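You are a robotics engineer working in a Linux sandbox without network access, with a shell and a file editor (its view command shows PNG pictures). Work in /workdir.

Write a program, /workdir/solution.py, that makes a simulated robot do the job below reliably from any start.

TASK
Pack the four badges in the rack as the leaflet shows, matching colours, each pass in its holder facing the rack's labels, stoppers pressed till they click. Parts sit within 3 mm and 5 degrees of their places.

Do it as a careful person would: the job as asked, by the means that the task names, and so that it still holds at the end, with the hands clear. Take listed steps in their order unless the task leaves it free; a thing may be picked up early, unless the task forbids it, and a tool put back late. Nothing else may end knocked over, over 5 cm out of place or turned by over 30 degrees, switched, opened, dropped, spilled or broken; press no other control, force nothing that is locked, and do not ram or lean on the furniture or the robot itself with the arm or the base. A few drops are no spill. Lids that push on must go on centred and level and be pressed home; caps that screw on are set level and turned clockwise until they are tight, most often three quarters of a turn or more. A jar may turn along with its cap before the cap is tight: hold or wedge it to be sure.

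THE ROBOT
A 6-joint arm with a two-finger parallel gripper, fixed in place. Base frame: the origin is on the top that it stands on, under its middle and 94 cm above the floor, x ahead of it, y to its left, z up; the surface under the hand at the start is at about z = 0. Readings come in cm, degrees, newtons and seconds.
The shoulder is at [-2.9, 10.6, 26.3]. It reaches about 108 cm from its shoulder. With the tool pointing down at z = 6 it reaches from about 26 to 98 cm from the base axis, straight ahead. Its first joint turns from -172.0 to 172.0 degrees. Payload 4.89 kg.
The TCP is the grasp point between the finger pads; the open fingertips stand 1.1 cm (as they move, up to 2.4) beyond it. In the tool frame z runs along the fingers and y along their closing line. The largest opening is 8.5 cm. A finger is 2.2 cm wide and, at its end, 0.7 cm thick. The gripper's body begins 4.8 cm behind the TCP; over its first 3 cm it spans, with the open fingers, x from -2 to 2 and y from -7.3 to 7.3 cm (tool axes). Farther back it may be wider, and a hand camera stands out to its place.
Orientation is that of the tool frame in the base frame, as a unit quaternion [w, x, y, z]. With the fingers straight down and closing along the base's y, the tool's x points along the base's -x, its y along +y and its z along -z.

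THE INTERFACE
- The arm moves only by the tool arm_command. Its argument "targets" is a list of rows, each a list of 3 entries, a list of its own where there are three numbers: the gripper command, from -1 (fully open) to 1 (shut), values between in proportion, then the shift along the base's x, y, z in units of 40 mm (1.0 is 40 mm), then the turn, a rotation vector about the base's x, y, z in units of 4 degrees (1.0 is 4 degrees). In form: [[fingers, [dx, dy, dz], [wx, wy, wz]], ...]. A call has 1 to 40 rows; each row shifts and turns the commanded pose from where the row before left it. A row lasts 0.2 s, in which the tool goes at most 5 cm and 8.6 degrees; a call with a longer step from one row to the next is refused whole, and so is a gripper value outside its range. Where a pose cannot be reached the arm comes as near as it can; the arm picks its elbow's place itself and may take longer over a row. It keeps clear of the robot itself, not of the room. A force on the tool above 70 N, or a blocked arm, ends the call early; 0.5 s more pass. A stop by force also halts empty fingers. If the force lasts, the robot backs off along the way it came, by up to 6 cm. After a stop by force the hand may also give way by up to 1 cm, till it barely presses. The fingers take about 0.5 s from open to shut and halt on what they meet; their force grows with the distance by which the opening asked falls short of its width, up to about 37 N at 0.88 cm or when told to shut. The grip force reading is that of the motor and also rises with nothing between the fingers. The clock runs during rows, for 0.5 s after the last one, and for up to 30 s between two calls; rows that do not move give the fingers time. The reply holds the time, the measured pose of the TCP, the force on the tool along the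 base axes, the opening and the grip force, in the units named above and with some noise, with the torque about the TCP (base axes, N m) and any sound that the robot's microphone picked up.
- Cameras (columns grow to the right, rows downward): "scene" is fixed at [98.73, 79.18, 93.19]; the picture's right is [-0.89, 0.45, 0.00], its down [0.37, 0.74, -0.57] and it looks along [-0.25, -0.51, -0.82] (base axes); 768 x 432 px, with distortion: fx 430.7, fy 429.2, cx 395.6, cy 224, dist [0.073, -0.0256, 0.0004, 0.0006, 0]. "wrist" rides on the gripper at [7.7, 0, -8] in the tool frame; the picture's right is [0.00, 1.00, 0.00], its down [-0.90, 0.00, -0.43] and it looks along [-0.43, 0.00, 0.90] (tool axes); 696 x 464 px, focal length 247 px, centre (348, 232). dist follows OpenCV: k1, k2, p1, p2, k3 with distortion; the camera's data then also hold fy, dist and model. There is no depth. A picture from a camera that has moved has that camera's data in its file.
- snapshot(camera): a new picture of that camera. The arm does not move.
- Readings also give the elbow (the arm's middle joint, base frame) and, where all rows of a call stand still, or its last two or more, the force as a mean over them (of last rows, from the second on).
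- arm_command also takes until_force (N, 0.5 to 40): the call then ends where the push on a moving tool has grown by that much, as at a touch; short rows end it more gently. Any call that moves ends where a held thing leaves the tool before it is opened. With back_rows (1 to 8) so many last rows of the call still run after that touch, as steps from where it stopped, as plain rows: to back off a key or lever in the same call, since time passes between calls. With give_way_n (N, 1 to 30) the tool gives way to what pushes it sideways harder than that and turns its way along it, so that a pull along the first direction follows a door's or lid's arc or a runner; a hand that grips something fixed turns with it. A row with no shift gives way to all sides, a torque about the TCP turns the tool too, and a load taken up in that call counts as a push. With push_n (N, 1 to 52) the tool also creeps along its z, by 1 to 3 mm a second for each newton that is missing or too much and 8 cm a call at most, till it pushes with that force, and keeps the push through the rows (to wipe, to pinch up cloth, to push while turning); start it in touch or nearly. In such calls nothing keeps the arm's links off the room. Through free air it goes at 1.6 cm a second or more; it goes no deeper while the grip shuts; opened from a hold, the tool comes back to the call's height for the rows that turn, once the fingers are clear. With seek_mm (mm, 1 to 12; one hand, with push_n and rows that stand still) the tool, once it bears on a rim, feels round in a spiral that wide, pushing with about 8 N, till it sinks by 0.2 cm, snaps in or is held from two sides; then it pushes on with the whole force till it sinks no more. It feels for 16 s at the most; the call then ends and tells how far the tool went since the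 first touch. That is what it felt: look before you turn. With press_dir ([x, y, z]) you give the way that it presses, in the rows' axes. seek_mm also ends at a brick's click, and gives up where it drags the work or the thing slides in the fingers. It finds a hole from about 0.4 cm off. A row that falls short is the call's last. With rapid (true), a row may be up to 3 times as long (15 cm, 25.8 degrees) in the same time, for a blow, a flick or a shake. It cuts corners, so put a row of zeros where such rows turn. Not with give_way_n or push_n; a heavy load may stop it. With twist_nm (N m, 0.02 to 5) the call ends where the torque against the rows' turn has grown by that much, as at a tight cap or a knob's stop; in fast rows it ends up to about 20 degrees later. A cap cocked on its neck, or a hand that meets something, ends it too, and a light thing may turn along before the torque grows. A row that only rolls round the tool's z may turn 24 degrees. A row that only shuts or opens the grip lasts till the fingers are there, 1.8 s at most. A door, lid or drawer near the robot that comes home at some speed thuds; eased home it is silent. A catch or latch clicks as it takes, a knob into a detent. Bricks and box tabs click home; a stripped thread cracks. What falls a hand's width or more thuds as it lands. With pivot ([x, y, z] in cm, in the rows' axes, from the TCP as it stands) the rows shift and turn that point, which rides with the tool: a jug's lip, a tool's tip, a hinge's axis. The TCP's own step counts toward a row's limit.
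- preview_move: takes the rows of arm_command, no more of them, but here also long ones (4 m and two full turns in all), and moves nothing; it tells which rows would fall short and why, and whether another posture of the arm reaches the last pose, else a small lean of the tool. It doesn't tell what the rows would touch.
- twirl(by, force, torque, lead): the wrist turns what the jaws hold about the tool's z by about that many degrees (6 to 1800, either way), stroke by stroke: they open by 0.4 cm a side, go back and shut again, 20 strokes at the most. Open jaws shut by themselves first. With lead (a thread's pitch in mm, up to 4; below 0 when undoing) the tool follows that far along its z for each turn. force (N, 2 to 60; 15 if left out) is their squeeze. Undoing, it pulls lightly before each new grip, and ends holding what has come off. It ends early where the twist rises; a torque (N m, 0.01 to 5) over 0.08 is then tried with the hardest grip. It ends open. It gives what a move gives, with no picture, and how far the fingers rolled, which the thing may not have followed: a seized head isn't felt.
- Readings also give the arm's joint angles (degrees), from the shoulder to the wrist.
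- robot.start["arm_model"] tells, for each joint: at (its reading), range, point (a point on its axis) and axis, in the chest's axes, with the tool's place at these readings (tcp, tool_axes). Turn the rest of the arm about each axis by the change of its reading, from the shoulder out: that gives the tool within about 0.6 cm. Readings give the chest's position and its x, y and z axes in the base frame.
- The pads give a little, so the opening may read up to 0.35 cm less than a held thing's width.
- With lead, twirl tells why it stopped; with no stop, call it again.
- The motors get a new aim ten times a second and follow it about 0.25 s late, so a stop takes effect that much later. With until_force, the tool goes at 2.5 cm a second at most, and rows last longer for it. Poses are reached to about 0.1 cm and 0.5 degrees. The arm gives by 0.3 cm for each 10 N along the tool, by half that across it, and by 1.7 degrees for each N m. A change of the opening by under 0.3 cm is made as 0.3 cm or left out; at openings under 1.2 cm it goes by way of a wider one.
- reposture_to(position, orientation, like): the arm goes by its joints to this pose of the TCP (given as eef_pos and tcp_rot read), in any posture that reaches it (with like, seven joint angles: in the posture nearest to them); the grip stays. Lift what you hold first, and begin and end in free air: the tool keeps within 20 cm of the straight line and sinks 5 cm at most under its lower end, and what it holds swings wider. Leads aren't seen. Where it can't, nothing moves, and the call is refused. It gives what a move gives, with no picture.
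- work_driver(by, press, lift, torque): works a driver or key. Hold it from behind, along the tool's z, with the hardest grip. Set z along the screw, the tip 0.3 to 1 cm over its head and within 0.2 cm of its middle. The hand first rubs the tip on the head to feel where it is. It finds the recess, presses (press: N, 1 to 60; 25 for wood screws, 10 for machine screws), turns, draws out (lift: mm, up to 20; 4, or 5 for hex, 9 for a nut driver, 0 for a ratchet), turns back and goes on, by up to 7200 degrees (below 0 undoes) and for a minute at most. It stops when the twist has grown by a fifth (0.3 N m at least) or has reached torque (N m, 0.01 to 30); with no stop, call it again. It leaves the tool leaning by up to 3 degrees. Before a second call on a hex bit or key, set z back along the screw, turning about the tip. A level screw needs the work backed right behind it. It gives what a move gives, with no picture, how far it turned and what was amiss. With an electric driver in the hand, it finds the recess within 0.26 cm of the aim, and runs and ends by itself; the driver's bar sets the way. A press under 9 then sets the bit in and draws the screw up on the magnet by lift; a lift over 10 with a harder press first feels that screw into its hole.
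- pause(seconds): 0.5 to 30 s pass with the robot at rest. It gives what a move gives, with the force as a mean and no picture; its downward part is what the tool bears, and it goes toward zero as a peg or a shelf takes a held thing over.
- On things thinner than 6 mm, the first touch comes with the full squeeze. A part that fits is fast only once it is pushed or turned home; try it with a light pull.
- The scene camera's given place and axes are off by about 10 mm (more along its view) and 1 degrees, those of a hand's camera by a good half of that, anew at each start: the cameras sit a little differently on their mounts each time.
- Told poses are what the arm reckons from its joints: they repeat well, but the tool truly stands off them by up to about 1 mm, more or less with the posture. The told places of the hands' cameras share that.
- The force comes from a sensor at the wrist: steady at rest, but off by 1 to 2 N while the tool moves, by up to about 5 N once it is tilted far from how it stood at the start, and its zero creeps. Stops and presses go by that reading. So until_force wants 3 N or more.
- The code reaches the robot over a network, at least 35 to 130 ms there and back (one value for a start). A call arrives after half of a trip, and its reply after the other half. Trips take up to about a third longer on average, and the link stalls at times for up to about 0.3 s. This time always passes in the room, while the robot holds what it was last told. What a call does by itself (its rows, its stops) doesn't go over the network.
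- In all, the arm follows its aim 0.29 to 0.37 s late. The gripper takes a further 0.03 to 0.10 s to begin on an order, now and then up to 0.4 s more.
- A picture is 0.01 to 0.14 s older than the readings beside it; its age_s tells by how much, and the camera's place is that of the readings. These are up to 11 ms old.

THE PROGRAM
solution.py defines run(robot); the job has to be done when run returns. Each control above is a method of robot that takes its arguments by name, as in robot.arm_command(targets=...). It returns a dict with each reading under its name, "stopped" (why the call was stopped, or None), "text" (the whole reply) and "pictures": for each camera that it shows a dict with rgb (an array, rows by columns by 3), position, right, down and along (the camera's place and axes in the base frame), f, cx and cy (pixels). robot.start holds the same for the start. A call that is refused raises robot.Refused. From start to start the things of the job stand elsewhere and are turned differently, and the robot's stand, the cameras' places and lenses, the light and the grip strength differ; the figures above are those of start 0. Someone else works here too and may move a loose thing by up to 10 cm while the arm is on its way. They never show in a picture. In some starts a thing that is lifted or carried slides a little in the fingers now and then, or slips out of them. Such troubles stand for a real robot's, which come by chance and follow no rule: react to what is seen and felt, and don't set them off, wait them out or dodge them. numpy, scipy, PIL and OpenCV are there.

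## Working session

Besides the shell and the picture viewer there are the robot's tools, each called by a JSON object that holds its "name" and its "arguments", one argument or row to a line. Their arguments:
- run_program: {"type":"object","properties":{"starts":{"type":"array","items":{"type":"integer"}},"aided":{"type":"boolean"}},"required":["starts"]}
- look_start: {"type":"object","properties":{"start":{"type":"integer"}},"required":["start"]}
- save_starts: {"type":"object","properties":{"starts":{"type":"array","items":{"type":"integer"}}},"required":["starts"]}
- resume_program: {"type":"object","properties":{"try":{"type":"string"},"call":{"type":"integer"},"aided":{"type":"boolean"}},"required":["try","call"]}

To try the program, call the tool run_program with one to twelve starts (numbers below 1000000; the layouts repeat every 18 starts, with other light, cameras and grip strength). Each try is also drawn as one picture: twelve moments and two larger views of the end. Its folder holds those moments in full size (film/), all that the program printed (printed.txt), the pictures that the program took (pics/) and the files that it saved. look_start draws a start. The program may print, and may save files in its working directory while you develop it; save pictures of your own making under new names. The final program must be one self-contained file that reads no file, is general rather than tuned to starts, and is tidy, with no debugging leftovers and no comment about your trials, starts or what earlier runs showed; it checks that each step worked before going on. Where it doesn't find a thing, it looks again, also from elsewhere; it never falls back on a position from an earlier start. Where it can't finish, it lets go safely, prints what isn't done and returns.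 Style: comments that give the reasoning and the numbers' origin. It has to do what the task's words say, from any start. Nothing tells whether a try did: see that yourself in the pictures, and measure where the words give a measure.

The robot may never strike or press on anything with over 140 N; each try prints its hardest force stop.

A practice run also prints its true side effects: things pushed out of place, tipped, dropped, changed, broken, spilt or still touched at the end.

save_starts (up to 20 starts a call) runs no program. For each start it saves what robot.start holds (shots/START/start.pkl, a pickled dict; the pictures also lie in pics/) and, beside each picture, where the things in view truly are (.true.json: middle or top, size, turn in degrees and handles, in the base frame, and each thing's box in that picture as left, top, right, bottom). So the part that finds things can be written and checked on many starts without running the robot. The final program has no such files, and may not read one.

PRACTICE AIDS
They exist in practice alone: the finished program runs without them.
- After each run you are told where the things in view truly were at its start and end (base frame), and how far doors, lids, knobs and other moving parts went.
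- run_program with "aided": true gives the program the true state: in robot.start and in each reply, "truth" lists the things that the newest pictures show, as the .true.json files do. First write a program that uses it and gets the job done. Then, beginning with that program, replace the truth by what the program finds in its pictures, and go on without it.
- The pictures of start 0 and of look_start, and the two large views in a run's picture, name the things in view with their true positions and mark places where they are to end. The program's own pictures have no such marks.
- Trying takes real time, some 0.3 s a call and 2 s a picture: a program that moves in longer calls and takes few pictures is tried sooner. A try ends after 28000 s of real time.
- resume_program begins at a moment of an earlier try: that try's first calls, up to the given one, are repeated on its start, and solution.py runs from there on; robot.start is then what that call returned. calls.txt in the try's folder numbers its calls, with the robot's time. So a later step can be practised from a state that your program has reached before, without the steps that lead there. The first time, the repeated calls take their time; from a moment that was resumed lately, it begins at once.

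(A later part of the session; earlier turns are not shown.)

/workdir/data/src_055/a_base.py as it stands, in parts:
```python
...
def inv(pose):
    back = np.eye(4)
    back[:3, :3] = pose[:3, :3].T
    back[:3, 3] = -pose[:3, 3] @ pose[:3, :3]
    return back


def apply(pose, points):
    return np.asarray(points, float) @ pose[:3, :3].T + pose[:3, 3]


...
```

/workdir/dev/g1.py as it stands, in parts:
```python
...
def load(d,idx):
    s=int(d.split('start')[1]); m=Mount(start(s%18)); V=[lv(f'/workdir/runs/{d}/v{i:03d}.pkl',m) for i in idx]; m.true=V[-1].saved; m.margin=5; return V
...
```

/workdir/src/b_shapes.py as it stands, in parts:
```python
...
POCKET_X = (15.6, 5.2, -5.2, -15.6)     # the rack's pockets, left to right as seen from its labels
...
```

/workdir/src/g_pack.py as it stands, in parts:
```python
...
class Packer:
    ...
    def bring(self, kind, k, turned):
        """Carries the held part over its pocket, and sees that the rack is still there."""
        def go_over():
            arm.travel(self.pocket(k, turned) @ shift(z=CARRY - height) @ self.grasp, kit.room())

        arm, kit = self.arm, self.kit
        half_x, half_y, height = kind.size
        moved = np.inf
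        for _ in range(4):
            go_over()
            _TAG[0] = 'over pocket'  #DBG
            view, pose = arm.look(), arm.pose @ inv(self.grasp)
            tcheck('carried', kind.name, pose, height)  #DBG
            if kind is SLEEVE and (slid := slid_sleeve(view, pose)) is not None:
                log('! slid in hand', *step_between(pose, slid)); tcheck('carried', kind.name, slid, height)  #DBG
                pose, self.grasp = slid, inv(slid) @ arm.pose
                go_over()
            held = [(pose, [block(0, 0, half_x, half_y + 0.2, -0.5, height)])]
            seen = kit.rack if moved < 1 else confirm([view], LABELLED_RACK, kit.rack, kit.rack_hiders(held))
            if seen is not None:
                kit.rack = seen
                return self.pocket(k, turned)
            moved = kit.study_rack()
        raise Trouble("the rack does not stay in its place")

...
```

```bash
cd /workdir; sed -n 284,412p src/g_pack.py
```

```text
                self.let_go(hold)

    def look_for(self, stray):
        """Finds a part that the hand has just lost or set down."""
        _HELD[:] = []; log('! lost', self.arm.pose[:3, 3], [(t['name'][:12], t['centre'], t['tilt']) for t in _TRUTH[0] or [] if t['tilt'] > 4])  #DBG
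        spot = self.arm.pose[:3, 3]
        self.arm.rise(np.clip(22 - spot[2], 0, 8))
        if stray not in self.kit.strays:
            self.kit.strays.append(stray)
        self.kit.track_down(stray, spot)

    def pack_stray(self, stray):
        """Takes a fallen part to the rack, or first stands it up.  Returns False if no grip serves."""
        kit, kind, stray.fresh = self.kit, stray.kind, False
        pockets = [k for k in range(4) if kit.packed[k] == STEPS.index(kind) and stray.colour in (None, kit.labels[k])]

        def plan(pose):
            return self.plan(kind, pose, stray, pockets, 55)

        if kind is STOPPER and stray.pose[2, 2] > 0.98 and stray.pose[2, 3] < 0.3:     # it lies as the others do
            kit.strays.remove(stray)
            kit.stoppers.append(flat(*stray.pose[:2, 3], yaw_of(stray.pose)))
            return True
        # A pass that slants more than the hand can is gripped askew, by well under the pads' angle of friction.
        top = shift(z=kind.hold.top - kind.hold.depth / 2)
        for askew in (0, 10, -10, 20, -20, 30, -30) if kind is PASS else (0,):
            pose = stray.pose @ top @ turn(x=askew) @ inv(top)
            if chosen := plan(pose):
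                break
        else:
            return self.stand_up(stray, plan)
        grasp, k, turned = chosen
        log('== take stray', kind.name, 'askew', askew, 'pocket', k, 'lean', np.degrees(np.arccos(-grasp[2, 2])))  #DBG
        with self.minding(stray):
            self.take_stray(stray, pose, grasp, kind.hold, 0.12, askew)
            self.install(kind, k, turned)
        return True

    def take_stray(self, stray, pose, grasp, hold, slack, askew=False):
        self.hover(pose, grasp, hold)
        self.take(pose, grasp, hold, slack, askew)
        self.kit.strays.remove(stray)
        self.lift(stray.kind)

    def berths(self, stray, plan):
        """Places to stand a fallen part up in, from which plan(pose) finds a grip on its top."""
        kit = self.kit
        if stray.kind not in MARKS:
            places = list(filter(plan, itertools.islice(kit.handy_places(stray, 5, 2), 64)))
            if stray.kind is SLEEVE:
                return places
            # Let go within 40 degrees of upright, a stopper settles on its plug.
            return [laid(place, angle) for angle in (0, 12, -12, 25, -25) for place in places]
        # A flat part stands in the gap between two slots of the sleeves' empty stand, and leans either way.
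        kit.study(SLEEVE)
        gaps = [kit.stands[SLEEVE].pose @ shift(0, y, 1.0) @ turn(z=side) for y in (0, -3.8, 3.8) for side in (-90, 90)]
        ways = [(place, [lean for lean in (-20, 20) if plan(place @ turn(x=lean))]) for place in gaps]
        # Where only one way will do, it is set down with a bias to that side.
        return [place @ turn(x=0.3 * sum(leans)) for count in (2, 1) for place, leans in ways if len(leans) == count]

    def beds(self, stray):
        """Places to lay a fallen part down in the open: on either face, or on a side unless it is flat."""
        half_x, half_y, height = stray.kind.size
        for place in itertools.islice(self.kit.handy_places(stray, 4, height / 2), 400):
            if stray.kind is STOPPER:
                yield from (laid(place, angle) for angle in (90, -90, 105, -105))
            for rest in {SLEEVE: (0, 180, 90, 270), BUNDLE: (0, 180)}.get(stray.kind, ()):
                yield place @ shift(0, height / 2, half_x if rest % 180 else half_y) @ turn(x=90) @ turn(z=rest)

    def stand_up(self, stray, plan):
        """Stands a fallen part up; if no grip serves for that, lays it where one does.  Returns whether it could."""
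        def serves(pose, grasp, hold):
            tool = pose @ grasp
            # Down at a stopper's height, a hand that leans by over 50 degrees meets the table.
            return ((stray.kind is not STOPPER or tool[2, 2] < -0.64)
                    and room.admits([tool, above(tool, 2), above(tool, 4.5), raised(tool, 9)], hold.opening, 0.05))

        def moves(places):
            return ((place, pick) for place in places for pick in picks if serves(place, *pick))

        room = self.kit.room(stray)
        grips = grasps_by_ends() if stray.kind is STOPPER else list(grasps_fallen(stray.kind))
        picks = [grip for grip in grips if serves(stray.pose, *grip)]
        log('! picks', len(picks))  #DBG
        if not picks:
            return stray.kind is not PASS and self.drag(stray, lambda pose: any(serves(pose, *grip) for grip in grips))
        berths = self.berths(stray, plan)
        room = self.kit.room(stray)
        berth, pick = next(moves(berths), (None, None))
        if not pick:
            onward = [grip for grip in grips if any(serves(place, *grip) for place in berths)]
            log('! onward', len(berths), len(onward))  #DBG
            beds = (bed for bed in self.beds(stray) if any(serves(bed, *grip) for grip in onward))
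            berth, pick = next(moves(beds), (None, None))
        if not pick:
            return False
        log('== stand up', stray.kind.name, berth[:3, 3], berth[2, 2], 'grasp', pick[0][:3, 3], 'lean', np.degrees(np.arccos(-pick[0][2, 2])))  #DBG
        with self.minding(stray):
            self.take_stray(stray, stray.pose, *pick, 0.5)
            self.set_down(berth)
            _TAG[0] = 'set down'; self.arm.look(); tcheck('set', stray.kind.name, self.arm.pose @ inv(self.grasp), stray.kind.size[2])  #DBG
            self.let_go(pick[1])
        stray.pose = berth
        self.look_for(stray)
        return True

    def drag(self, stray, good):
        """Draws a hemmed-in part, under the shut fingertips, the shortest free way to where good(pose) holds.

        Returns whether it did.  Pressed with 8 N, a part follows them to within a tenth of the way.
        """
        arm, kit, kind, pose = self.arm, self.kit, stray.kind, stray.pose
        room, body = kit.room(stray), apply(pose, filled([kind.body], 0.7)).clip((-np.inf, -np.inf, 0.5))
        # A bundle rests on its lanyard, which is below its middle.
        spots = apply(pose, [(x, 0, 4.25 if kind is BUNDLE else kind.size[2] / 2) for x in (0, -2, 2)])
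        tools = [tool for lean in (0, 15, 30) for spot in spots for tool in pokes(spot + kind.size[1] * UP, lean)
                 if body[:, 2].max() < 5 and room.admits([tool, raised(tool, 5)], 0)]
        for length, bearing in itertools.product((3, 5, 8, 12) if tools else (), range(0, 360, 20)):
            strokes = [shift(*apply(turn(z=bearing), (t, 0, 0))) for t in range(length + 1)]
            gaps = [room.distance(apply(stroke, body)).min() for stroke in strokes]
            if (min(gaps) < min(0.45, gaps[0] - 0.1) or not kit.on_table(apply(strokes[-1], spots))
                    or not all(good(stroke @ pose) for stroke in strokes[-2:])):
                continue
            for tool in tools:
                if room.admits([stroke @ tool for stroke in strokes] + [raised(strokes[-1] @ tool, 5)], 0):
                    log('== drag', kind.name, length, bearing, 'lean', np.degrees(np.arccos(-tool[2, 2])))  #DBG
                    with self.minding(stray):
                        arm.grip(0)
                        arm.travel(raised(tool, 5), kit.room())
```

```bash
cd /workdir; cat src/f_kit.py
```

```text
# ------------------------------------------------------------------------- finding the kit

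# log(red / green), log(blue / green) and log lightness against the table, as the wrist camera shows them.
COLOURS = {"orange": (0.55, -0.8, -0.95), "black": (0.12, -0.15, -1.35),
           "blue": (-0.25, 0.35, -0.95), "green": (-0.25, -0.4, -1.0)}
# For each coloured kind: the patch that shows its colour, lines that cross a mark on one face only,
# and the spread along them that parts the marked face from the plain one (below 0: the back is marked).
# A pass's front goes from white to its band (over 0.2 against under 0.07); a holder's back has a clip
# (over 0.11 against under 0.06).
MARKS = {PASS: (patch(2.0, 0.1, 7.0, 7.9), patch(1.8, 0.1, 4.7, 7.7).swapaxes(0, 1), 0.14),
         BUNDLE: (patch(2.8, 0.6, 3.2, 4.8), patch(1.4, 0.2, 6.6, 8.6), -0.08)}


def hue(tints):
    """One colour from several views of a patch, in the terms of COLOURS."""
    red, green, blue = np.average([colour for _, colour in tints], 0, [weight for weight, _ in tints])
    return np.array([red - green, blue - green, (red + green + blue) / 3])


def name_colours(hues, names):
    """Gives each hue another of the names; None unless one way of doing so is clearly the best."""
    ways = sorted((np.sum(np.subtract(hues, [COLOURS[name] for name in way]) ** 2), way)
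                  for way in itertools.permutations(names))
    # Swapping even the two closest of the four colours adds over 0.5.
    return ways[0][1] if len(ways) == 1 or ways[1][0] - ways[0][0] > 0.3 else None


def part_tints(views, kind, pose, hiders):
    """The tints of a part's coloured patch, on both of its faces."""
    return [t for side in (0, 180) for t in tint(views, pose @ turn(z=side), MARKS[kind][0], (0, 1, 0), hiders)]


def facing(views, kind, pose, hiders):
    """Above 0 if a part's front is where the pose has it, below if its back is; a close look counts about 1."""
    _, lines, limit = MARKS[kind]
    return sum(weight * front * np.sign(limit) * np.clip(2 * np.log(spread / abs(limit)), -1, 1) for front in (1, -1)
               for weight, spread in pattern(views, pose @ turn(z=90 - 90 * front), lines, hiders))


def likeness(views, kind, colour, pose, hiders):
    """How much the colours at a pose look like those of the part, 0 to 1."""
    if kind in MARKS:
        tints = part_tints(views, kind, pose, hiders)
        # Turned up to the lamp, a colour looks up to twice as strong.
        errors = [min(np.sum((hue([t]) - np.multiply(COLOURS[colour], (k, k, 1))) ** 2) for k in (1, 1.5, 2))
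                  for t in tints]
        return np.exp(-np.array(errors)).sum() / max(len(tints), 2)
    if kind is STOPPER:                 # white, whichever side is up
        tints = tint(views, pose, filled([block(0, 0, 3.5, 0.2, 1, 1)], 0.4), pose[2, :3], hiders)
        return 1 if tints and np.abs(hue(tints)[:2]).max() < 0.2 else 0.3
    # A sleeve's floor is bluer than its open mouth, by 0.1 or more.
    ends = [[t for side in (UP, -UP) for t in tint(views, pose, filled([block(0, 0, 3, 0.4, z, z)], 0.4), side, hiders)]
            for z in (0.1, 11.5)]
    return 0.8 if not all(ends) or (hue(ends[0]) - hue(ends[1])) @ (-1, 1, 0) < 0 else 1


class Stray:
    """A part that has fallen; its pose is None as long as it has not been found."""

    def __init__(self, kind, colour):
        self.kind, self.colour, self.pose = kind, colour, None
        self.spot = None                # where it was lost or last seen
        self.fresh = False              # whether it has just been seen, so that its pose can be trusted
        self.searches = 0               # how often it was sought again, with nothing else left to do


class Stand:
    """A stand, and the parts still in it as {slot: (colour, turn of the part's front)}."""

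    def __init__(self, kind, pose):
        self.kind, self.pose = kind, pose
        self.parts = {slot: (None, 0) for slot in kind.slots}
        self.studied = False
        self.home = None                # where it stood before it was pulled nearer

    def part(self, slot):
        return self.pose @ shift(*slot, 1.0) @ turn(z=self.parts[slot][1])


class Kit:
    """What is known of the things on the table, and the looks that find it out."""

    def __init__(self, arm):
        self.arm, self.rack, self.leaflet = arm, None, None
        self.stands, self.stoppers, self.strays = {}, [], []
        self.explored = False
        self.labels = []                # each pocket's colour
        self.packed = [0] * 4           # how many of the four steps are done at each pocket

    def things(self, *without, sight=False):
        """All known things but the named ones, as (pose, blocks) that bar the arm or else the sight."""
        # The arm keeps off the rack and the stands as wholes, unless a fallen part may lie between their walls.
        things, fine = {}, sight or self.strays
        if self.rack is not None:
            things["rack"] = self.rack, RACK.blocks if fine else [RACK.blocks[0], block(0, 0, 20.5, 1.75, 0, 4)]
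            things.update({k: (self.rack, [self.badge(k)]) for k in range(4) if self.packed[k]})
        if self.leaflet is not None:
            things["board"] = self.leaflet @ LEAFLET_LEAN, [block(0, -0.25, 21.8, 0.25, 0, 29.9)]
            things["prop"] = self.leaflet, [block(0, -10, 15, 10, 0, 1), block(0, -13, 11, 6, 0, 9)]
        for kind, stand in self.stands.items():
            things[kind] = stand.pose, kind.stand.blocks if fine else [block(0, 0, *kind.base, 0, kind.top)]
            half_x, half_y, height = kind.size
            leaning = [block(0, 0, half_x, half_y + 0.4, 0, height)]
            for slot in stand.parts:
                things[kind, slot] = stand.part(slot), kind.opaque if sight else leaning
        for k, pose in enumerate(self.stoppers):
            things[STOPPER, k] = pose, [STOPPER.body]
        for stray in self.strays:
            if stray.pose is not None:
                things[stray] = stray.pose, stray.kind.opaque if sight else [stray.kind.body]
        return [thing for name, thing in things.items() if name not in without]

    def room(self, *without):
        return Room(self.things(*without))

    def hiders(self, *without):
        return self.things(*without, sight=True)

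    def stand_hiders(self, stand):
        """What would hide a stand at a pose: the other things, and the parts that move with it."""
        kind = stand.kind
        others = self.hiders(kind, *((kind, slot) for slot in stand.parts))
        return lambda pose: others + [(pose @ shift(*slot, 1.0), kind.opaque) for slot in stand.parts]

    def rack_hiders(self, held):
        others = self.hiders("rack", *range(4)) + held
        return lambda pose: others + [(pose, [self.badge(k) for k in range(4) if self.packed[k]])]

    def badge(self, k):
        return block(POCKET_X[k], 0, *SLEEVE.size[:2], 0, RIM + 1.2 * (self.packed[k] > 3))

    def on_table(self, points):
        """Whether the points lie among the things, or up to 6 cm beyond them: the table's edges are not known."""
        corners = [apply(pose, corners_of(*b)) for pose, blocks in self.things("board") for b in blocks]
        hull = cv2.convexHull(np.vstack(corners + [np.zeros((1, 3))])[:, :2].astype(np.float32))
        return all(cv2.pointPolygonTest(hull, p[:2].tolist(), True) > -6 for p in points)

    def free_places(self, near, half_x, half_y, *without):
        """Places on the table, the nearest first, with a patch of this size and 2 cm more clear round them."""
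        room, patch_points = self.room(*without), filled([block(0, 0, half_x, half_y, 3, 3)], 2)
        spots = [apply(self.rack, (x, y, 0)) for x in range(-40, 41, 4) for y in range(-40, 21, 4)]
        for spot in sorted(spots, key=lambda spot: np.linalg.norm(spot - near[:3, 3])):
            for yaw in range(0, 360, 45):
                place = flat(*spot[:2], yaw_of(near) + yaw)
                around = apply(place, patch_points)
                if room.distance(around).min() > 2.9 and self.on_table(around):
                    yield place

    def handy_places(self, stray, half_x, half_y):
        """Free places for a stray, beginning in its direction at the middle of the arm's reach."""
        spot = SHOULDER[:2] + 65 * unit(stray.pose[:2, 3] - SHOULDER[:2])
        return self.free_places(flat(*spot, 0), half_x, half_y, stray)

    def look_at(self, point, azimuth, slant, distance=28, span=(0, 0, 0)):
        """A view of the point from about this side and slant, as a list; empty if the arm can't get it.

        It also takes in the places that lie span to either side of the point.
        """
        arm, room = self.arm, self.room()
        outward = np.degrees(np.arctan2(point[1], point[0] - SHOULDER[0]))
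        leans = sorted(itertools.product((0, -20, 20, -40, -60), (0, -25, 25)), key=np.linalg.norm)
        for aside, extra in itertools.product((0, -20, 20, -40, 40), (0, 8)):
            eye = point + apply(turn(z=azimuth + aside) @ turn(y=slant), UP * (distance + extra))
            for ahead, across in leans:
                tools = [turn(z=outward) @ turn(across, ahead) @ turn(z=yaw) @ DOWN for yaw in range(0, 360, 20)]
                for tool in sorted(tools, key=lambda tool: gap(tool, arm.pose)[1]):
                    tool[:3, 3] = eye - apply(tool, arm.mount.true[:3, 3])
                    x, y, z = apply(inv(tool @ arm.mount.true), point + np.outer((0, -1, 1), span)).T
                    # The point has to show above the fingers, with room round it.
                    if (abs(x[0]) < 0.7 * z[0] and -0.5 * z[0] < y[0] < -0.22 * z[0] and tool[2, 3] > 15
                            and (abs(x) < 1.3 * z).all() and (abs(y + 0.35 * z) < 0.4 * z).all()
                            and room.admits([tool], 8.5, 2) and arm.route(tool, room)):
                        arm.travel(tool, room)
                        return [arm.look()]
        return []

    def look_over(self, pose):
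        """A view from nearly straight above, leaning to the robot's side."""
        return self.look_at(pose[:3, 3], np.degrees(np.arctan2(-pose[1, 3], -pose[0, 3])), 10, 34)

    def sweep(self, radius, height, azimuths):
        """Views along an arc high over the table, with the pictures' long side pointing outward."""
        arm, room, views = self.arm, self.room(), []
        for azimuth in sorted(azimuths, reverse=bool(azimuth_of(arm.pose) > np.mean(azimuths))):
            tool = flat(*SHOULDER[:2], azimuth) @ shift(radius, 0, height) @ turn(z=-90) @ DOWN
            if room.admits([tool], 8.5, 2) and room.swings([arm.joints[0], inverse(tool)[0]], 1):
                arm.travel(tool, room)
                views.append(arm.look())
        return views

    def survey(self):
        """Views all over the table, from lower down than the first ones."""
        return self.sweep(64, 47, range(-80, 101, 20))     # farther round, the robot's mast is in the way

    def roll_views(self, point, height):
        """Four views from one place over the point.  Only the last joint turns, so that the arm's
        own error, which changes with its posture, is the same in all of them."""
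        room, joints = self.room(), None
        outward = np.degrees(np.arctan2(point[1], point[0] - SHOULDER[0]))
        rolls = np.array([-135, -45, 45, 135]) * (1 if self.arm.joints[5] < 0 else -1)
        for level in range(height, 45, 3):
            joints = perch(flat(*point[:2], outward) @ DOWN, level)
            tools = [forward([*joints[:5], roll])[0] for roll in rolls] if joints is not None else []
            if tools and all(room.admits([tool], 8.5, 2) for tool in tools):
                return [self.arm.travel(tool, room) or self.arm.look() for tool in tools]
        return []

    def explore(self):
        """Finds the rack, calibrates the camera on it, and finds everything else."""
        arm = self.arm
        if self.rack is None:           # with nothing known, the hand goes straight up, above the 27 cm of the leaflet
            arm.rise(max(45 - arm.pose[2, 3], 0), step=4)
        self.stands, self.stoppers = {}, []
        _TAG[0] = 'survey'  #DBG
        views = []
        # The shoulder could swing into the leaflet, too, so the arm goes no farther right than the rack.
        for azimuth in range(90, -91, -30):
            views += self.sweep(52, 58, [azimuth])
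            score, rack = rough_rack(views)
            if score > 0.8 and azimuth < azimuth_of(rack) + 15:
                break
        if score < 0.55:
            views += self.survey()
            score, rack = rough_rack(views)
        if score < 0.55:
            raise Trouble("the rack was not found")
        _TAG[0] = 'high'  #DBG
        high = self.roll_views(rack[:3, 3], 32)
        views += high
        fit = calibrate(views, rack, 4)
        self.rack = fit.pose
        log('high calibration', xyy(self.rack), fit.support, arm.mount.true[:3, 3])  #DBG
        if fit.support < SURE:
            raise Trouble("the views of the rack do not agree")
        self.find_leaflet(views)
        _TAG[0] = 'survey'  #DBG
        views += self.sweep(52, 58, [azimuth - 30, azimuth - 60])
        if not self.read_labels(views):
            for side, x in itertools.product((-90, 90), (-10, 10)):
                views += self.look_at(apply(self.rack, (x, 0, 0)), yaw_of(self.rack) + side, 20, 40)
            if not self.read_labels(views):
                raise Trouble("the rack's labels could not be read")
        for kind in (SLEEVE, BUNDLE, PASS):
            if not self.find_stand(kind, views, self.rack, 60):
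                views += self.survey()
                if not self.find_stand(kind, views, self.rack, 90):
                    raise Trouble(f"the stand of the {kind.name}s was not found")
        # The inserts need the camera right to 0.05 cm at close range, so it is calibrated again there.
        _TAG[0] = 'low'  #DBG
        ends = sorted((apply(self.rack, (x, 0, 0)) for x in (-7, 7)), key=np.linalg.norm)
        low = self.roll_views(ends[0], 17)
        fit = fit_mount(low + high, self.rack, self.hiders("rack"))
        log('low calibration', xyy(fit.pose), fit.support, arm.mount.true[:3, 3])  #DBG
        if fit.support < 0.65:          # a true fit has over 0.8, a trapped one about 0.5
            raise Trouble("the camera could not be calibrated")
        self.rack = fit.pose
        views += low
        self.leaflet = fit_leaflet(views, self.leaflet).pose
        self.spot_stoppers(views, self.rack, 65)
        self.explored = True
        for pose in self.stoppers: tcheck('stopper', 'stopper', pose, 1.7)  #DBG

    def read_labels(self, views):
        """Turns the rack's frame so that y points to the labels; returns whether their colours were clear."""
        hiders, sides = self.hiders(), []
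        for rack in (self.rack, self.rack @ turn(z=180)):
            tints = [tint(views, rack @ shift(x), filled([block(0, 2.55, 3.6, 0.3, 1.25, 1.25)], 0.3), UP, hiders)
                     + tint(views, rack @ shift(x), patch(3.6, 1.8, 1.9, 3.4), (0, 1, 0), hiders) for x in POCKET_X]
            seen = [hue(t) for t in tints if t]
            sides.append((np.std(seen, 0).sum() if len(seen) > 1 else 0, rack, seen))
        spread, self.rack, seen = max(sides, key=lambda side: side[0])
        log('labels', [round(float(s[0]), 2) for s in sides], np.array(seen))  #DBG
        # Plain wood spreads by 0.15, the labels by about 1.
        self.labels = name_colours(seen, COLOURS) if spread > 0.4 and len(seen) == 4 else None
        return bool(self.labels)

    def find_leaflet(self, views):
        """The leaflet faces the rack from one side, and is found only so that the arm keeps off it."""
        yaws = yaw_of(self.rack) + np.arange(-27, 28, 1.5)
        beside = [(apply(self.rack, (0, -32 * side, 0)), 22, yaws + 90 - 90 * side) for side in (1, -1)]
        for regions in (beside, [(self.rack[:3, 3], 70, np.arange(0, 360, 2))]):
            fits = [fit_leaflet(views, pose)
                    for region in regions for _, pose in search(views, LEAFLET, *region, 5, cell=0.5)]
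            # Up to a fifth of the points lie on some edge by chance.
            best = max(fits, key=lambda fit: (fit.support - 0.2) * sum(len(match.points) for match in fit.matches))
            log('leaflet', xyy(best.pose), [round(float(f.support), 2) for f in fits])  #DBG
            if best.support > FOUND:
                self.leaflet = best.pose
                return
        raise Trouble("the leaflet, which the arm has to keep off, was not found")

    def find_stand(self, kind, views, near, radius):
        """Puts a stand at its likeliest place where no other wooden thing is; returns whether there was one."""
        others = Room([(self.rack, [block(0, 0, 21.2, 3.2, 0, 4)])] + [
            (s.pose, [block(0, 0, *k.base, 0, 4)]) for k, s in self.stands.items() if k is not kind])
        for score, pose in search(views, kind.stand, near[:2, 3], radius, range(0, 180, 4), 60, 0.5, wooden=True):
            if score > 0.3 and others.distance(apply(pose, kind.stand.points) * (1, 1, 0) + 2 * UP).min() > -1:
                log('stand', kind.name, xyy(pose), score)  #DBG
                stand = self.stands.setdefault(kind, Stand(kind, pose))
                stand.pose = pose if (inv(stand.pose) @ pose)[0, 0] > 0 else pose @ turn(z=180)
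                return True
        return False

    def study(self, kind):
        """Looks at a stand from both sides for its exact place and its parts' colours and fronts.

        Returns how far it stands from where it was thought to be.
        """
        stand = self.stands[kind]
        _TAG[0] = 'study ' + kind.name  #DBG
        before, views = stand.pose, []
        # 30 degrees sees well over the nearer row.  One view alone can't tell the slots' edges apart.
        for sides, slant, distance in (((-90, 90), 30, 28), ((-90, 90), 12, 34), ((-130, -50, 50, 130), 38, 34)):
            for side in sides:
                views += self.look_at(apply(stand.pose, (0, 0, 5)), yaw_of(stand.pose) + side, slant, distance,
                                      span=9 * stand.pose[:3, 0])
            if len(views) < 2:
                continue
            fit = relocate(views, kind.stand, stand.pose, self.stand_hiders(stand))
            if fit.support < SURE and self.find_stand(kind, views, before, 20):
                fit = locate(views, kind.stand, stand.pose, *NEAR, self.stand_hiders(stand))
            stand.pose = fit.pose if fit.support > FOUND else before
            log('studied', kind.name, xyy(fit.pose), fit.support, len(views))  #DBG
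            unread = kind in MARKS and any(colour is None for colour, _ in stand.parts.values())
            if fit.support > SURE and (not unread or self.read_parts(stand, views)):
                break
        else:
            raise Trouble(f"the {kind.name}s in their stand could not be made out")
        if stand.home is not None and gap(before, stand.pose)[0] > 2:
            stand.home = stand.pose @ inv(before) @ stand.home  # someone else has moved it
        stand.studied = True
        for slot in stand.parts: tcheck(str(stand.parts[slot]), kind.name, stand.part(slot), kind.size[2])  #DBG
        return gap(before, stand.pose)[0]

    def study_rack(self):
        """Looks at the whole rack from two places.  Returns how far it stands from where it was thought to be.

        The hand holds a part and does not turn for this, since a part that hangs askew may swivel in the fingers.
        """
        def shown(tool):
            x, y, z = apply(inv(tool @ arm.mount.true) @ self.rack, RACK.points).T
            return np.mean((abs(x) < 1.2 * z) & (-0.85 * z < y) & (y < 0.45 * z))   # the rest is the gripper's

        _TAG[0] = 'study rack'  #DBG
        arm, room, views = self.arm, self.room(), []
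        axes = shift(*-arm.aim[:3, 3]) @ arm.aim
        for y in (-12, 12, -26, 26, 0):     # the far side may be out of reach
            tools = [shift(*apply(self.rack, (x, y, z))) @ axes for x in range(-40, 41, 4) for z in (30, 36)]
            for tool in sorted(tools, key=lambda tool: gap(tool, arm.pose)[0] / 200 - shown(tool)):
                if len(views) < 2 and shown(tool) > 0.4 and room.admits([tool], 8.5, 2) and arm.route(tool, room):
                    arm.travel(tool, room)
                    views.append(arm.look())
                    break
        before, hiders = self.rack, self.rack_hiders([])
        seen = confirm(views, LABELLED_RACK, before, hiders)
        if seen is None:
            fit = relocate(views, LABELLED_RACK, before, hiders)
            if fit.support < FOUND:
                raise Trouble("the rack was not found again")
            seen = fit.pose
        log('! studied rack', xyy(inv(before) @ seen), len(views))  #DBG
        self.rack = seen
        return gap(before, seen)[0]

    def read_parts(self, stand, views):
        """Finds each part's colour and front.  Returns whether the views showed them well enough."""
        parts = [(views, stand.kind, stand.pose @ shift(*slot, 1.0), self.hiders((stand.kind, slot)))
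                 for slot in stand.parts]
        tints, votes = [part_tints(*part) for part in parts], [facing(*part) for part in parts]
        # A part whose own faces tell little is taken to face as the others in its stand do.
        log('votes', np.array(votes, float))  #DBG
        votes = np.array(votes) + 0.25 * sum(votes)
        wanted = [c for c, done in zip(self.labels, self.packed) if done == STEPS.index(stand.kind)]
        colours = all(tints) and name_colours([hue(t) for t in tints], wanted)
        log('hues', np.array([hue(t) for t in tints if t]), colours, 'votes', votes)  #DBG
        if not colours or np.abs(votes).min() < 0.4:
            return False
        for slot, colour, vote in zip(list(stand.parts), colours, votes):
            stand.parts[slot] = colour, 0 if vote > 0 else 180
        return True

    def spot_stoppers(self, views, near, radius):
        """Adds the stoppers within the radius that are not known yet; returns the places that want a closer look."""
        hiders, taken = self.hiders(), self.room()
        top = filled([block(0, 0, 3.6, 0.6, 1.7, 1.7)], 0.6)
        found, doubtful = [], []
        for score, pose in search(views, STOPPER_HEAD, near[:2, 3], radius, range(0, 180, 5), 30, 0.35, hiders=hiders):
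            fit = Fit(views, STOPPER_HEAD, pose, hiders=hiders)
            tints = tint(views, fit.pose, top, UP, hiders)
            if fit.support > 0.4: log('  stopper?', xyy(fit.pose), score, fit.support, hue(tints) if tints else None)  #DBG
            if tints and np.abs(hue(tints)[:2]).max() < 0.2 and taken.distance(apply(fit.pose, top)).min() > 0:
                # A stopper's top is white.  It is darker than the table only in a shadow, and then has to fit
                # all the better: true ones reach 1.25 to 1.9 by this measure, other edges up to 1.2.
                merit = score + fit.support + min(hue(tints)[2], 0)
                found.append((merit, fit.support > SURE and merit > 1.22, fit.pose))
        for merit, sure, pose in sorted(found, key=lambda f: -f[0]):
            if self.room().distance(apply(pose, top)).min() > 0:
                if sure and len(self.stoppers) < sum(done < 4 for done in self.packed):
                    self.stoppers.append(pose)
                elif merit > 0.8:
                    doubtful.append(pose)
        return doubtful

    def refind_stopper(self, near, radius):
        """Looks for a stopper that has been moved; if none lies there as it should, it may have tipped over."""
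        known = len(self.stoppers)
        self.spot_stoppers(self.look_over(near), near, radius)
        if len(self.stoppers) == known:
            self.strays.append(Stray(STOPPER, None))
            self.track_down(self.strays[-1], near[:3, 3])

    def seek_stoppers(self):
        """Looks for a missing stopper: from high up again, then more closely all round the rack."""
        _TAG[0] = 'seek'  #DBG
        doubtful = self.spot_stoppers(self.survey(), self.rack, 75)
        for spot in doubtful[:4] + [self.rack @ shift(x, y) for y in (-20, 10) for x in (0, 30, -30, 55, -55)]:
            if not self.stoppers:
                self.spot_stoppers(self.look_over(spot), spot, 24)
        if not self.stoppers:
            raise Trouble("a stopper was not found")

    def look_round(self, point, count, slant, distance):
        return [view for azimuth in range(slant, slant + 360, 360 // count)
                for view in self.look_at(point, azimuth, slant, distance)]

    def back_in_stand(self, stray, views):
        """Whether a stray stands straight in a slot of its stand; if so it counts as the stand's again."""
        kind, stand, hiders = stray.kind, self.stands[stray.kind], self.hiders(stray)
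        for slot in set(kind.slots) - set(stand.parts):
            pose = stand.pose @ shift(*slot, 1.0)
            support = Fit(views, FALLEN[kind], pose, (0.02, 0.02, 0.02, 0.3, 0.05, 0.05), hiders=hiders).support
            vote = facing(views, kind, pose, hiders) if kind in MARKS else 1
            log('  in slot?', slot, round(support, 2), vote, likeness(views, kind, stray.colour, pose, hiders))  #DBG
            if support > FOUND and abs(vote) > 0.2 and likeness(views, kind, stray.colour, pose, hiders) > 0.4:
                stand.parts[slot] = stray.colour, 0 if vote > 0 else 180
                self.strays.remove(stray)
                return True
        return False

    def track_down(self, stray, spot):
        """Looks for a stray round a spot, and then round its likeliest place until closer looks bear that out."""
        def credit(pose):
            as_expected = expected is not None and gap(pose, expected)[0] < 1.5
            return likeness(views, kind, stray.colour, pose, hiders) * (1.5 if as_expected else 1)

        def best(guesses, centre, radius):
            guesses = guesses + guess_fallen(views, kind, things, centre, radius)
            if kind is SLEEVE:          # upright on the table, it is too faint to show single edges
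                guesses += [pose for _, pose in search(views, FALLEN[kind], centre, radius, range(0, 180, 5), 20, 0.35)
                            if Room(things).distance(apply(pose, FALLEN[kind].points + UP)).min() > 0][:5]
            merit, pose = fit_fallen(views, kind, guesses, Room(things), hiders, credit)  #DBG
            if pose is not None: log('! tracked', len(views), round(merit, 2), apply(pose, (0, 0, kind.size[2] / 2)), 'z', pose[:3, 2], 'y', pose[:3, 1]); tcheck('tracked', kind.name, pose, kind.size[2])  #DBG
            return merit, pose  #DBG
            return fit_fallen(views, kind, guesses, Room(things), hiders, credit)

        kind, expected, things, hiders = stray.kind, stray.pose, self.things(stray), self.hiders(stray)
        stray.spot, stray.pose, stray.fresh = np.r_[spot[:2], 3], None, False
        _TAG[0] = 'track ' + kind.name  #DBG
        views = self.look_round(stray.spot, 6, 22, 36)
        if kind in self.stands and self.back_in_stand(stray, views):
            return
        # True fits score 0.25 to 0.75, and false ones up to 0.38.
        leaning = [] if expected is None else [expected @ turn(x=a) for a in range(-27, 28, 9)]
        merit, pose = best(leaning, stray.spot, 28)
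        if merit < 0.38:
            views += self.survey()
            merit, pose = best([] if pose is None else [pose], stray.spot, 50)
        for slant in (30, 14, 38):
            if merit < 0.15:
                break
            stray.pose, before = pose, apply(pose, (0, 0, kind.size[2] / 2))
            views = views[-7:] + self.look_round(before, 4, slant, 26)
            merit, pose = best([pose, pose @ upended(kind)], before, 12)
            middle = apply(pose, (0, 0, kind.size[2] / 2))
            vote = facing(views, kind, pose, hiders) if kind in MARKS else 1
            if merit > 0.2 and np.linalg.norm(middle - before) < 1 and abs(vote) > 0.4:
                pose = resting_stopper(views, pose, hiders) if kind is STOPPER else pose
                log('! tracked 0 0 [0,0,0] z', pose[:3, 2]); tcheck('tracked', kind.name, pose, kind.size[2])  #DBG
                foot = lowest(kind, pose)       # whatever reaches down to the table rests on it
                stray.pose = raised(pose, -foot * (foot < 0.4)) @ turn(z=0 if vote > 0 else 180)
                stray.spot, stray.fresh = middle, True
                return
        stray.pose = None
```

```bash
cd /workdir; cat dev/r14.py dev/r15.py dev/lg.py; cat src/e_arm.py
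```

```text
from g1 import *
def series(d,names):
    F=sorted(glob.glob(f'/workdir/runs/{d}/v[0-9]*.pkl')); O=[pickle.load(open(f,'rb')) for f in F]; rack=O[-1]['state']['rack']; last={}
    for i,o in enumerate(O):
        for t in o['truth'] or []:
            if any(n in t['name'] for n in names):
                c=apply(inv(rack),t['centre']); k=np.argmin(abs(np.array(POCKET_X)-c[0])); e=(c-(POCKET_X[k],0,0))
                if abs(e[:2]).max()<.8 and c[2]<8 and (t['name'] not in last or abs(last[t['name']]-e).max()>.01): last[t['name']]=e; print(i,o['tag'],t['name'],k,e.round(2),t['tilt'],t['yaw'])
if __name__=='__main__': series(sys.argv[1],sys.argv[2:])
from g1 import *
def final(d):
    F=sorted(glob.glob(f'/workdir/runs/{d}/v[0-9]*.pkl')); O=[pickle.load(open(f,'rb')) for f in F]
    if min(O[-1]['state']['packed'])<4: return None
    rack=O[-1]['state']['rack']; P={}
    for o in O:
        for t in o['truth'] or []:
            kind=[k for k in ('stand','rack','stopper','sleeve','bundle','pass','') if k in t['name']][0]
            c=apply(inv(rack),t['centre']); k=np.argmin(abs(np.array(POCKET_X)-c[0])); e=(c-(POCKET_X[k],0,0))
            if abs(e[:2]).max()<1.2 and c[2]<14: P[kind,k]=e[:2]
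    S=np.array([P[s,k] for k in range(4) for s in('sleeve','stopper')]); X=np.repeat(POCKET_X,2)
    ref=lambda k:np.array([S[:,0].mean(),np.polyval(np.polyfit(X,S[:,1],1),POCKET_X[k])])
    return np.array([[P[s,k]-ref(k) for k in range(4)] for s in('bundle','pass')])
if __name__=='__main__':
    A=[]
    for r in sys.argv[1:]:
        for d in sorted(glob.glob(f'/workdir/runs/{r}*')):
            d=d.split('/')[-1]
            try: E=final(d)
            except Exception as e: print(d,repr(e)); continue
            if E is None: continue
            A.append(E); n=np.linalg.norm(E,axis=2)
            if n.max()>.22: i=np.unravel_index(n.argmax(),n.shape); print(d,i[0],i[1],E[i].round(2),n.max().round(2))
    A=np.array(A); print(len(A),'mean',A.mean((0,2)).round(3).tolist(),'sd',A.std((0,2)).round(3).tolist())
import sys,re,glob
# compact log: one line per part
d=glob.glob(f'/workdir/runs/{sys.argv[1]}*')
for dd in sorted(d):
  print('#',dd.split('/')[-1]); out=''
  for l in open(dd+'/log.txt'):
    l=l.strip().replace(', ',',').replace('-0.0,','0,').replace('0.0,','0,').replace(',0.0]',',0]').replace(',-0.0]',',0]')
    l=re.sub(r'(?<![0-9])0\.','.',l)
    m=re.match(r'TRUE (to take|gripped|carried|placed\w*( True| False)?|\S+) .* off (\S+) yaw (\S+) tilt (\S+)',l)
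    if l.startswith('=='): out+='\n'+l[3:].replace('pocket ','p').replace('lean ','L').replace('take ','')
    elif m and m[1][0] in 'tgcp': out+=f' {m[1][0]}{"!" if m[2]==" True" else ""}{m[3]}{(float(m[4])+90)%180-90:.1f}'+(f'T{m[5]}' if m[5] not in '01' else '')
    elif l.startswith(('check','stopper check')): out+=' S'+l.split()[-1][:3]
    elif l.startswith('foot'): out+='.'
    elif l.startswith(('TROUBLE','hues','studied','labels','low cal','!')): out+='\n'+l
  print(out)

# --------------------------------------------------------------------------------- moving

def perch(tool, height):
    """The joints for this tool pose raised to a height, and drawn in if that is out of reach."""
    inward = np.r_[SHOULDER[:2] - tool[:2, 3], 0]
    for share in (0, 0.03, 0.06, 0.1, 0.15, 0.2, 0.3, -0.2, -0.5):
        joints = inverse(shift(*inward * share) @ raised(tool, max(height - tool[2, 3], 0)))
        if joints is not None:
            return joints
    return None


def climb(tool, height):
    """Joint angles straight up from a tool pose to a height, so close that a glide bows out by under 0.1 cm."""
    low = min(tool[2, 3], height)
    return [perch(tool, z) for z in np.linspace(height, low, 1 + int((height - low) / 7.9), endpoint=False)[::-1]]


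def glide(start, goal):
    """Joint angles from start to goal, so close together that each step fits in one row."""
    probes = [forward(q)[0] for q in np.linspace(start, goal, 7)]
    rows = 6 * max(max(np.divide(gap(a, b), (4.0, 7.5))) for a, b in zip(probes, probes[1:]))
    return list(np.linspace(start, goal, 2 + int(rows))[1:])


class Arm:
    """The robot's moves and pictures, and its newest readings."""

    def __init__(self, robot):
        self.robot, self.reply, self.mount = robot, robot.start, Mount(robot.start)
        self.fingers, self.aim = -1.0, self.pose    # as commanded; each row counts from the aim
        self.held = 0.0                 # the width of what it holds
        self.load = ()                  # points all through that, in the tool frame
        self.blocked = False            # whether one of its links has met something

    @property
    def pose(self):
        w, x, y, z = self.reply["tcp_rot"]
        return pose_of(self.reply["eef_pos"], Rotation.from_quat([x, y, z, w]).as_matrix().T)

    @property
    def joints(self):
        return np.delete(self.reply["joint angles"], 2)     # the third reading is a dummy

    @property
    def opening(self):
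        return self.reply["width"]

    def follow(self, poses, rest=1, **options):
        """One row to each pose and some at rest.  Returns whether nothing stopped the arm."""
        rows = []
        for pose in poses:
            # The robot rounds each row to 0.01 cm; unless the aim does too, the errors add up.
            move, spin = (part.round(2) for part in step_between(self.aim, pose))
            rows.append([self.fingers, (move / 4).tolist(), (spin / 4).tolist()])
            self.aim = shift(*self.aim[:3, 3] + move) @ turn(*spin) @ shift(*-self.aim[:3, 3]) @ self.aim
        rows += [[self.fingers, [0, 0, 0], [0, 0, 0]]] * rest
        for first in range(0, len(rows), 40):
            try:
                self.reply = self.robot.arm_command(targets=rows[first:first + 40], **options)
            except self.robot.Refused as refusal:
                self.aim = self.pose
                raise Trouble(f"a move was refused: {refusal}") from refusal
            log('cmd', len(rows), options, self.reply); in_hand(self)  #DBG
            if self.reply["stopped"] or "push_n" in options:    # then the robot has set the aim itself
                self.aim = self.pose
                self.blocked |= "blocked" in (self.reply["stopped"] or "")
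            if self.held and (self.opening < self.held / 2 or "left the tool" in (self.reply["stopped"] or "")):
                self.held, self.load = 0.0, ()
                raise Lost("a part slipped out of the fingers")
            if self.reply["stopped"]:
                return False
        log('      lag', *step_between(self.aim, self.pose))  #DBG
        # Leaning, the arm gives by up to 0.07 cm for each newton that it pushes with.
        if gap(self.aim, self.pose)[0] > 1.5 + 0.07 * np.linalg.norm(self.reply["wrist_force"]):
            self.aim = self.pose
            raise Trouble("the arm fell short of its aim")
        # A third of what is left over is a steady offset between the aim and the arm; the rest is scatter.
        self.aim = between(self.aim, self.pose, 0.33)
        return True

    def straight(self, target, step=2.0, **options):
        start = self.aim
        rows = 1 + int(max(np.divide(gap(start, target), (step, 3 * step))))
        if self.follow([between(start, target, (k + 1) / rows) for k in range(rows)], **options):
            return True
        if "on the row's line" in self.reply["stopped"]:    # a touch leaves the aim abreast of the tool
            way = step_between(start, target)[0]
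            self.aim = between(start, target, step_between(start, self.pose)[0] @ way / (way @ way))
        return False

    def rise(self, height, step=2.0, **options):
        return self.straight(raised(self.aim, height), step, **options)

    def route(self, target, room, bow=(0, 0, 0)):
        """Joint angles to the target: the direct way if it is clear, else over the top of things.

        Halfway, the first three joints stand off that way by bow, while the hand keeps its lean.
        """
        opening, load = np.ceil(self.opening * 2) / 2, self.load
        start, goal = self.joints, inverse(target)
        if goal is None:
            return None
        # The lagging arm cuts corners, so the way keeps 2 cm clear unless its ends have less, or else 0.8 cm less.
        wanted = min(2.0, *(room.clearance(q, opening, load) - 0.2 for q in (start, goal)))
        for spare, height in itertools.product((wanted, np.clip(wanted - 0.8, 0.4, wanted)), (0, 22, 30, 38, 46, 56)):
            up, down = (climb(tool, height) if height else [] for tool in (self.pose, target))
            stops = [start, *up, *down[::-1], goal]
            if any(bow) and all(q is not None for q in stops):
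                middle = np.mean(stops[len(up):len(up) + 2], 0) + (*bow, bow[1] + bow[2], 0, 0)
                stops.insert(len(up) + 1, middle if in_range(middle) else None)
            if all(q is not None for q in stops):
                way = [q for a, b in zip(stops, stops[1:]) for q in glide(a, b)]
                halves = [(a + b) / 2 for a, b in zip([start, *way], way)]
                if all(room.clearance(q, opening, load) > spare for q in way + halves):
                    return way
        return None

    def travel(self, target, room):
        ways = (self.route(target, room, bow) for bow in itertools.product((0, 15, -15), repeat=3))
        way = next(filter(None, ways), None)
        if way is None:
            raise Trouble("no clear way for the arm")
        if not self.follow([forward(q)[0] for q in way[:-1]] + [target], rest=2):
            raise Trouble(f"stopped on the way: {self.reply['stopped']}")

    def grip(self, opening):
        self.fingers, self.held, self.load = float(np.clip(1 - opening / 4.25, -1, 1)), 0.0, ()
        self.follow([], rest=2)

    def look(self):
        shot = self.robot.snapshot(camera="wrist")  #DBG
        return keep(View(shot["pictures"]["wrist"], self.opening, self.mount), shot)  #DBG
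        return View(self.robot.snapshot(camera="wrist")["pictures"]["wrist"], self.opening, self.mount)
```

```bash
cd /workdir; python dev/lg.py 044_start109 | tail -30; cd dev; python r14.py 044_start109 green press
```

```text
# 044_start109

labels [.13,1.6] [[.75,-1.47,-1.1],[.2,-.41,-1.81],[-.47,.49,-.92],[-.63,-.77,-1.14]]
low calibration [85.13,19.95,-89.97] .84 [7.52,.01,-7.71]
studied sleeve [68.69,-14.12,63.63] .78 2
sleeve (-5.3,3.8) (None,0) p3 L.0 S.89 t[.05,.04,0]0.4 g[.05,.02,0]0.4 c[.07,.06,.08]0.2 S.78... p[.05,-.07,0]0.0
sleeve (5.3,3.8) (None,0) p2 L.0 S.85 t[.05,.06,0]0.3 g[-.04,.03,0]0.5 c[.05,.06,-.04]0.2 S.8... p[-.04,-.07,0]0.0
sleeve (-5.3,-3.8) (None,0) p1 L.0 S.88 t[.02,.03,0]0.3 g[.02,-.01,0]0.1 c[-.03,.04,-.03]0.0 S.8... p[-.04,.02,0]-0.1
sleeve (5.3,-3.8) (None,0) p0 L.0 S.96 t[.03,.05,0]0.4 g[.08,0,0]0.2 c[.06,-.01,-.01]0.2 S.73... p[-.06,.02,0]0.0
studied bundle [85.88,52.69,96.44] .79 3
hues [[.15,-.07,-1.7],[.45,-.24,-1.02],[-.33,-.41,-1.49],[-.16,.31,-1.09]] ('black','orange','green','blue') votes [-3.45,-3.55,-3.44,-3.12]
bundle (-4.8,4.2) ('orange',180) p0 L10.0 S1.0 t[-.02,.04,0]-0.5 g[-.01,.16,0]-0.4 c[-.09,.22,.06]0.0 S.73... p[-.04,.08,0]0.0
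bundle (4.8,4.2) ('blue',180) p2 L25.0 S.99 t[-.07,0,0]-0.5 g[-.06,.12,0]-0.4 c[-.02,.24,.01]-0.1 S.7... p[.01,.08,0]0.0
slide bundle [.9,3.9,-60.0] (4.8,4.2) L15.0 S.92
! slid [.02,-.04,-.13] None
bundle (-4.8,-4.2) ('black',180) p1 L.0 S.91 t[-.04,-.06,0]0.4 g[-.01,.18,0]0.5 c[-.01,.19,-.01]0.0 S.64... p[-.26,-.02,0]0.1
bundle (4.8,-4.2) ('green',180) p3 L20.0 S1.0 t[0,-.05,0]0.4 g[-.02,.11,0]0.5 c[-.07,.13,.01]-0.1 S.67... p[-.19,.05,0]0.0
slide bundle [2.9,-2.57,59.85] (4.8,4.2) L15.0 S.9
! slid [.02,-.02,.23] None
studied pass [62.97,21.4,88.67] .79 2
hues [[-.58,.58,-1.06],[-.79,-.62,-1.32],[.74,-1.49,-1.13],[.07,-.09,-1.54]] ('blue','green','orange','black') votes [-4.81,-4.79,-4.81,-4.79]
pass (-3.8,3.0) ('green',180) p3 L.0 S.87 t[-.03,.14,.02]0.1T2 g[-.03,-.02,.02]0.0 c[-.09,.03,.01]0.1 S.64.......... p[-.27,.1,.02]0.0
pass (3.8,3.0) ('black',180) p1 L.0 S.95 t[-.04,-.14,.02]0.1T2 g[-.05,-.06,.02]0.1 c[-.08,0,-.05]0.0 S.64.......... p[-.07,-.01,.02]0.1
pass (-3.8,-3.0) ('blue',180) p2 L.0 S.9 t[-.04,-.21,.02]-0.1T2 g[-.04,-.03,.02]0.0 c[.02,.03,.05]0.5 S.71.......... p[.05,.19,.02]0.0
pass (3.8,-3.0) ('orange',180) p0 L.0 S.79 t[-.06,-.21,.02]-0.1T2 g[-.07,-.04,.02]0.0 c[-.06,-.02,0]0.0 S.49.......... p[-.06,.07,.02]0.0
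stopper [74.96,5.11,32.95] p3 L.0 S.59 t[.21,-.02,.05]-0.1 g[.21,0,.05]0.1 c[.3,0,-.04]0.0 S.69.. p![.05,-.08,.05]-0.2
stopper [95.29,7.23,68.6] p2 L.0 S.76 t[-.04,.03,.05]-0.4 g[-.04,.03,.05]-0.2 c[.02,.02,-.01]-0.1 S.56.. p![.02,.03,.05]-0.1
stopper [63.8,5.27,97.96] p1 L.0 S.81 t[.01,.02,.05]0.2 g[.01,.03,.05]0.5 c[-.03,.01,-.02]-0.1 S.52.. p![-.03,.01,.05]0.1
stopper [77.16,16.87,64.85] p0 L10.0 S.9 t[0,.02,.05]0.2 g[0,.04,.05]0.0 c[.02,-.01,.04]0.2 S.72.. p![-.06,-.04,.05]0.1
51 placed bundle green lanyard bundle 3 [-0.14  0.07  6.7 ] 0 90.0
58 placed pass green lanyard bundle 3 [-0.24  0.07  6.7 ] 0 90.0
58 placed pass press pass 3 [-0.24  0.07  6.2 ] 0 90.0
74 placed stopper green lanyard bundle 3 [-0.34  0.07  6.7 ] 0 91.0
74 placed stopper press pass 3 [-0.34  0.07  6.2 ] 0 90.0
```

```bash
cd /workdir/dev; cat > r16.py <<'E'
from g1 import *
def rows(d):
    F=sorted(glob.glob(f'/workdir/runs/{d}/v[0-9]*.pkl')); O=[pickle.load(open(f,'rb')) for f in F]
    if min(O[-1]['state']['packed'])<4: return []
    rack=O[-1]['state']['rack']; P={}; H={}; over={}; snap=[]
    for i,o in enumerate(O):
        for t in o['truth'] or []:
            kind=[k for k in ('stand','rack','stopper','sleeve','bundle','pass','') if k in t['name']][0]
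            c=apply(inv(rack),t['centre']); k=np.argmin(abs(np.array(POCKET_X)-c[0])); e=(c-(POCKET_X[k],0,0))
            if abs(e[:2]).max()<1.2 and c[2]<14: P[kind,k]=e[:2]; H.setdefault((kind,k),[]).append((i,e[:2]))
            if abs(e[:2]).max()<1.2 and c[2]>14 and kind in('pass','bundle') and o['tag']=='over pocket': over[kind,k]=(i,e[:2],apply(inv(rack)@o['state']['rack'],(POCKET_X[k],0,0))[:2]-(POCKET_X[k],0))
    S=np.array([P[s,k] for k in range(4) for s in('sleeve','stopper')]); X=np.repeat(POCKET_X,2)
    ref=lambda k:np.array([S[:,0].mean(),np.polyval(np.polyfit(X,S[:,1],1),POCKET_X[k])])
    out=[]
    for k in range(4):
        if ('pass',k) not in over: continue
        i,e,b=over['pass',k]
        before=[h for j,h in H['bundle',k] if j<=i]; after=[h for j,h in H['bundle',k] if j>i]; pa=[h for j,h in H['pass',k] if j>i]
        if not before or not after: continue
        out.append(np.r_[e-ref(k),b-ref(k),before[-1]-ref(k),after[0]-ref(k),after[-1]-ref(k),pa[0]-ref(k),pa[-1]-ref(k),k])
    return out
A=[];N=[]
for r in sys.argv[1:]:
    for d in sorted(glob.glob(f'/workdir/runs/{r}*')):
        d=d.split('/')[-1]
        try: R=rows(d)
        except Exception as e: print(d,repr(e)); continue
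        A+=R; N+=[d]*len(R)
A=np.array(A); pickle.dump((A,N),open('/workdir/data/r16.pkl','wb'))
names='over rackbelief before after final pass0 passF'.split()
for j,n in enumerate(names): print(n,A[:,2*j:2*j+2].mean(0).round(3),A[:,2*j:2*j+2].std(0).round(3))
for ax in (0,1): print(np.corrcoef(A[:,ax:14:2].T).round(2))
E
time python r16.py 040 044 052 055
```

```text
over [-0.   -0.01] [0.09 0.07]
rackbelief [ 0. -0.] [0.1  0.06]
before [0.   0.04] [0.17 0.08]
after [-0.03  0.03] [0.07 0.07]
final [-0.03  0.04] [0.09 0.07]
pass0 [-0.02  0.03] [0.08 0.07]
passF [-0.02  0.04] [0.1  0.07]
[[1.   0.76 0.1  0.54 0.49 0.43 0.42]
 [0.76 1.   0.1  0.4  0.32 0.36 0.35]
 [0.1  0.1  1.   0.18 0.11 0.16 0.09]
 [0.54 0.4  0.18 1.   0.71 0.63 0.52]
 [0.49 0.32 0.11 0.71 1.   0.5  0.74]
 [0.43 0.36 0.16 0.63 0.5  1.   0.72]
 [0.42 0.35 0.09 0.52 0.74 0.72 1.  ]]
[[1.   0.77 0.32 0.37 0.15 0.33 0.16]
 [0.77 1.   0.37 0.44 0.23 0.41 0.23]
 [0.32 0.37 1.   0.8  0.57 0.73 0.59]
 [0.37 0.44 0.8  1.   0.6  0.77 0.59]
 [0.15 0.23 0.57 0.6  1.   0.6  0.81]
 [0.33 0.41 0.73 0.77 0.6  1.   0.55]
 [0.16 0.23 0.59 0.59 0.81 0.55 1.  ]]
real	0m3.898s
user	0m2.408s
sys	0m1.046s
```

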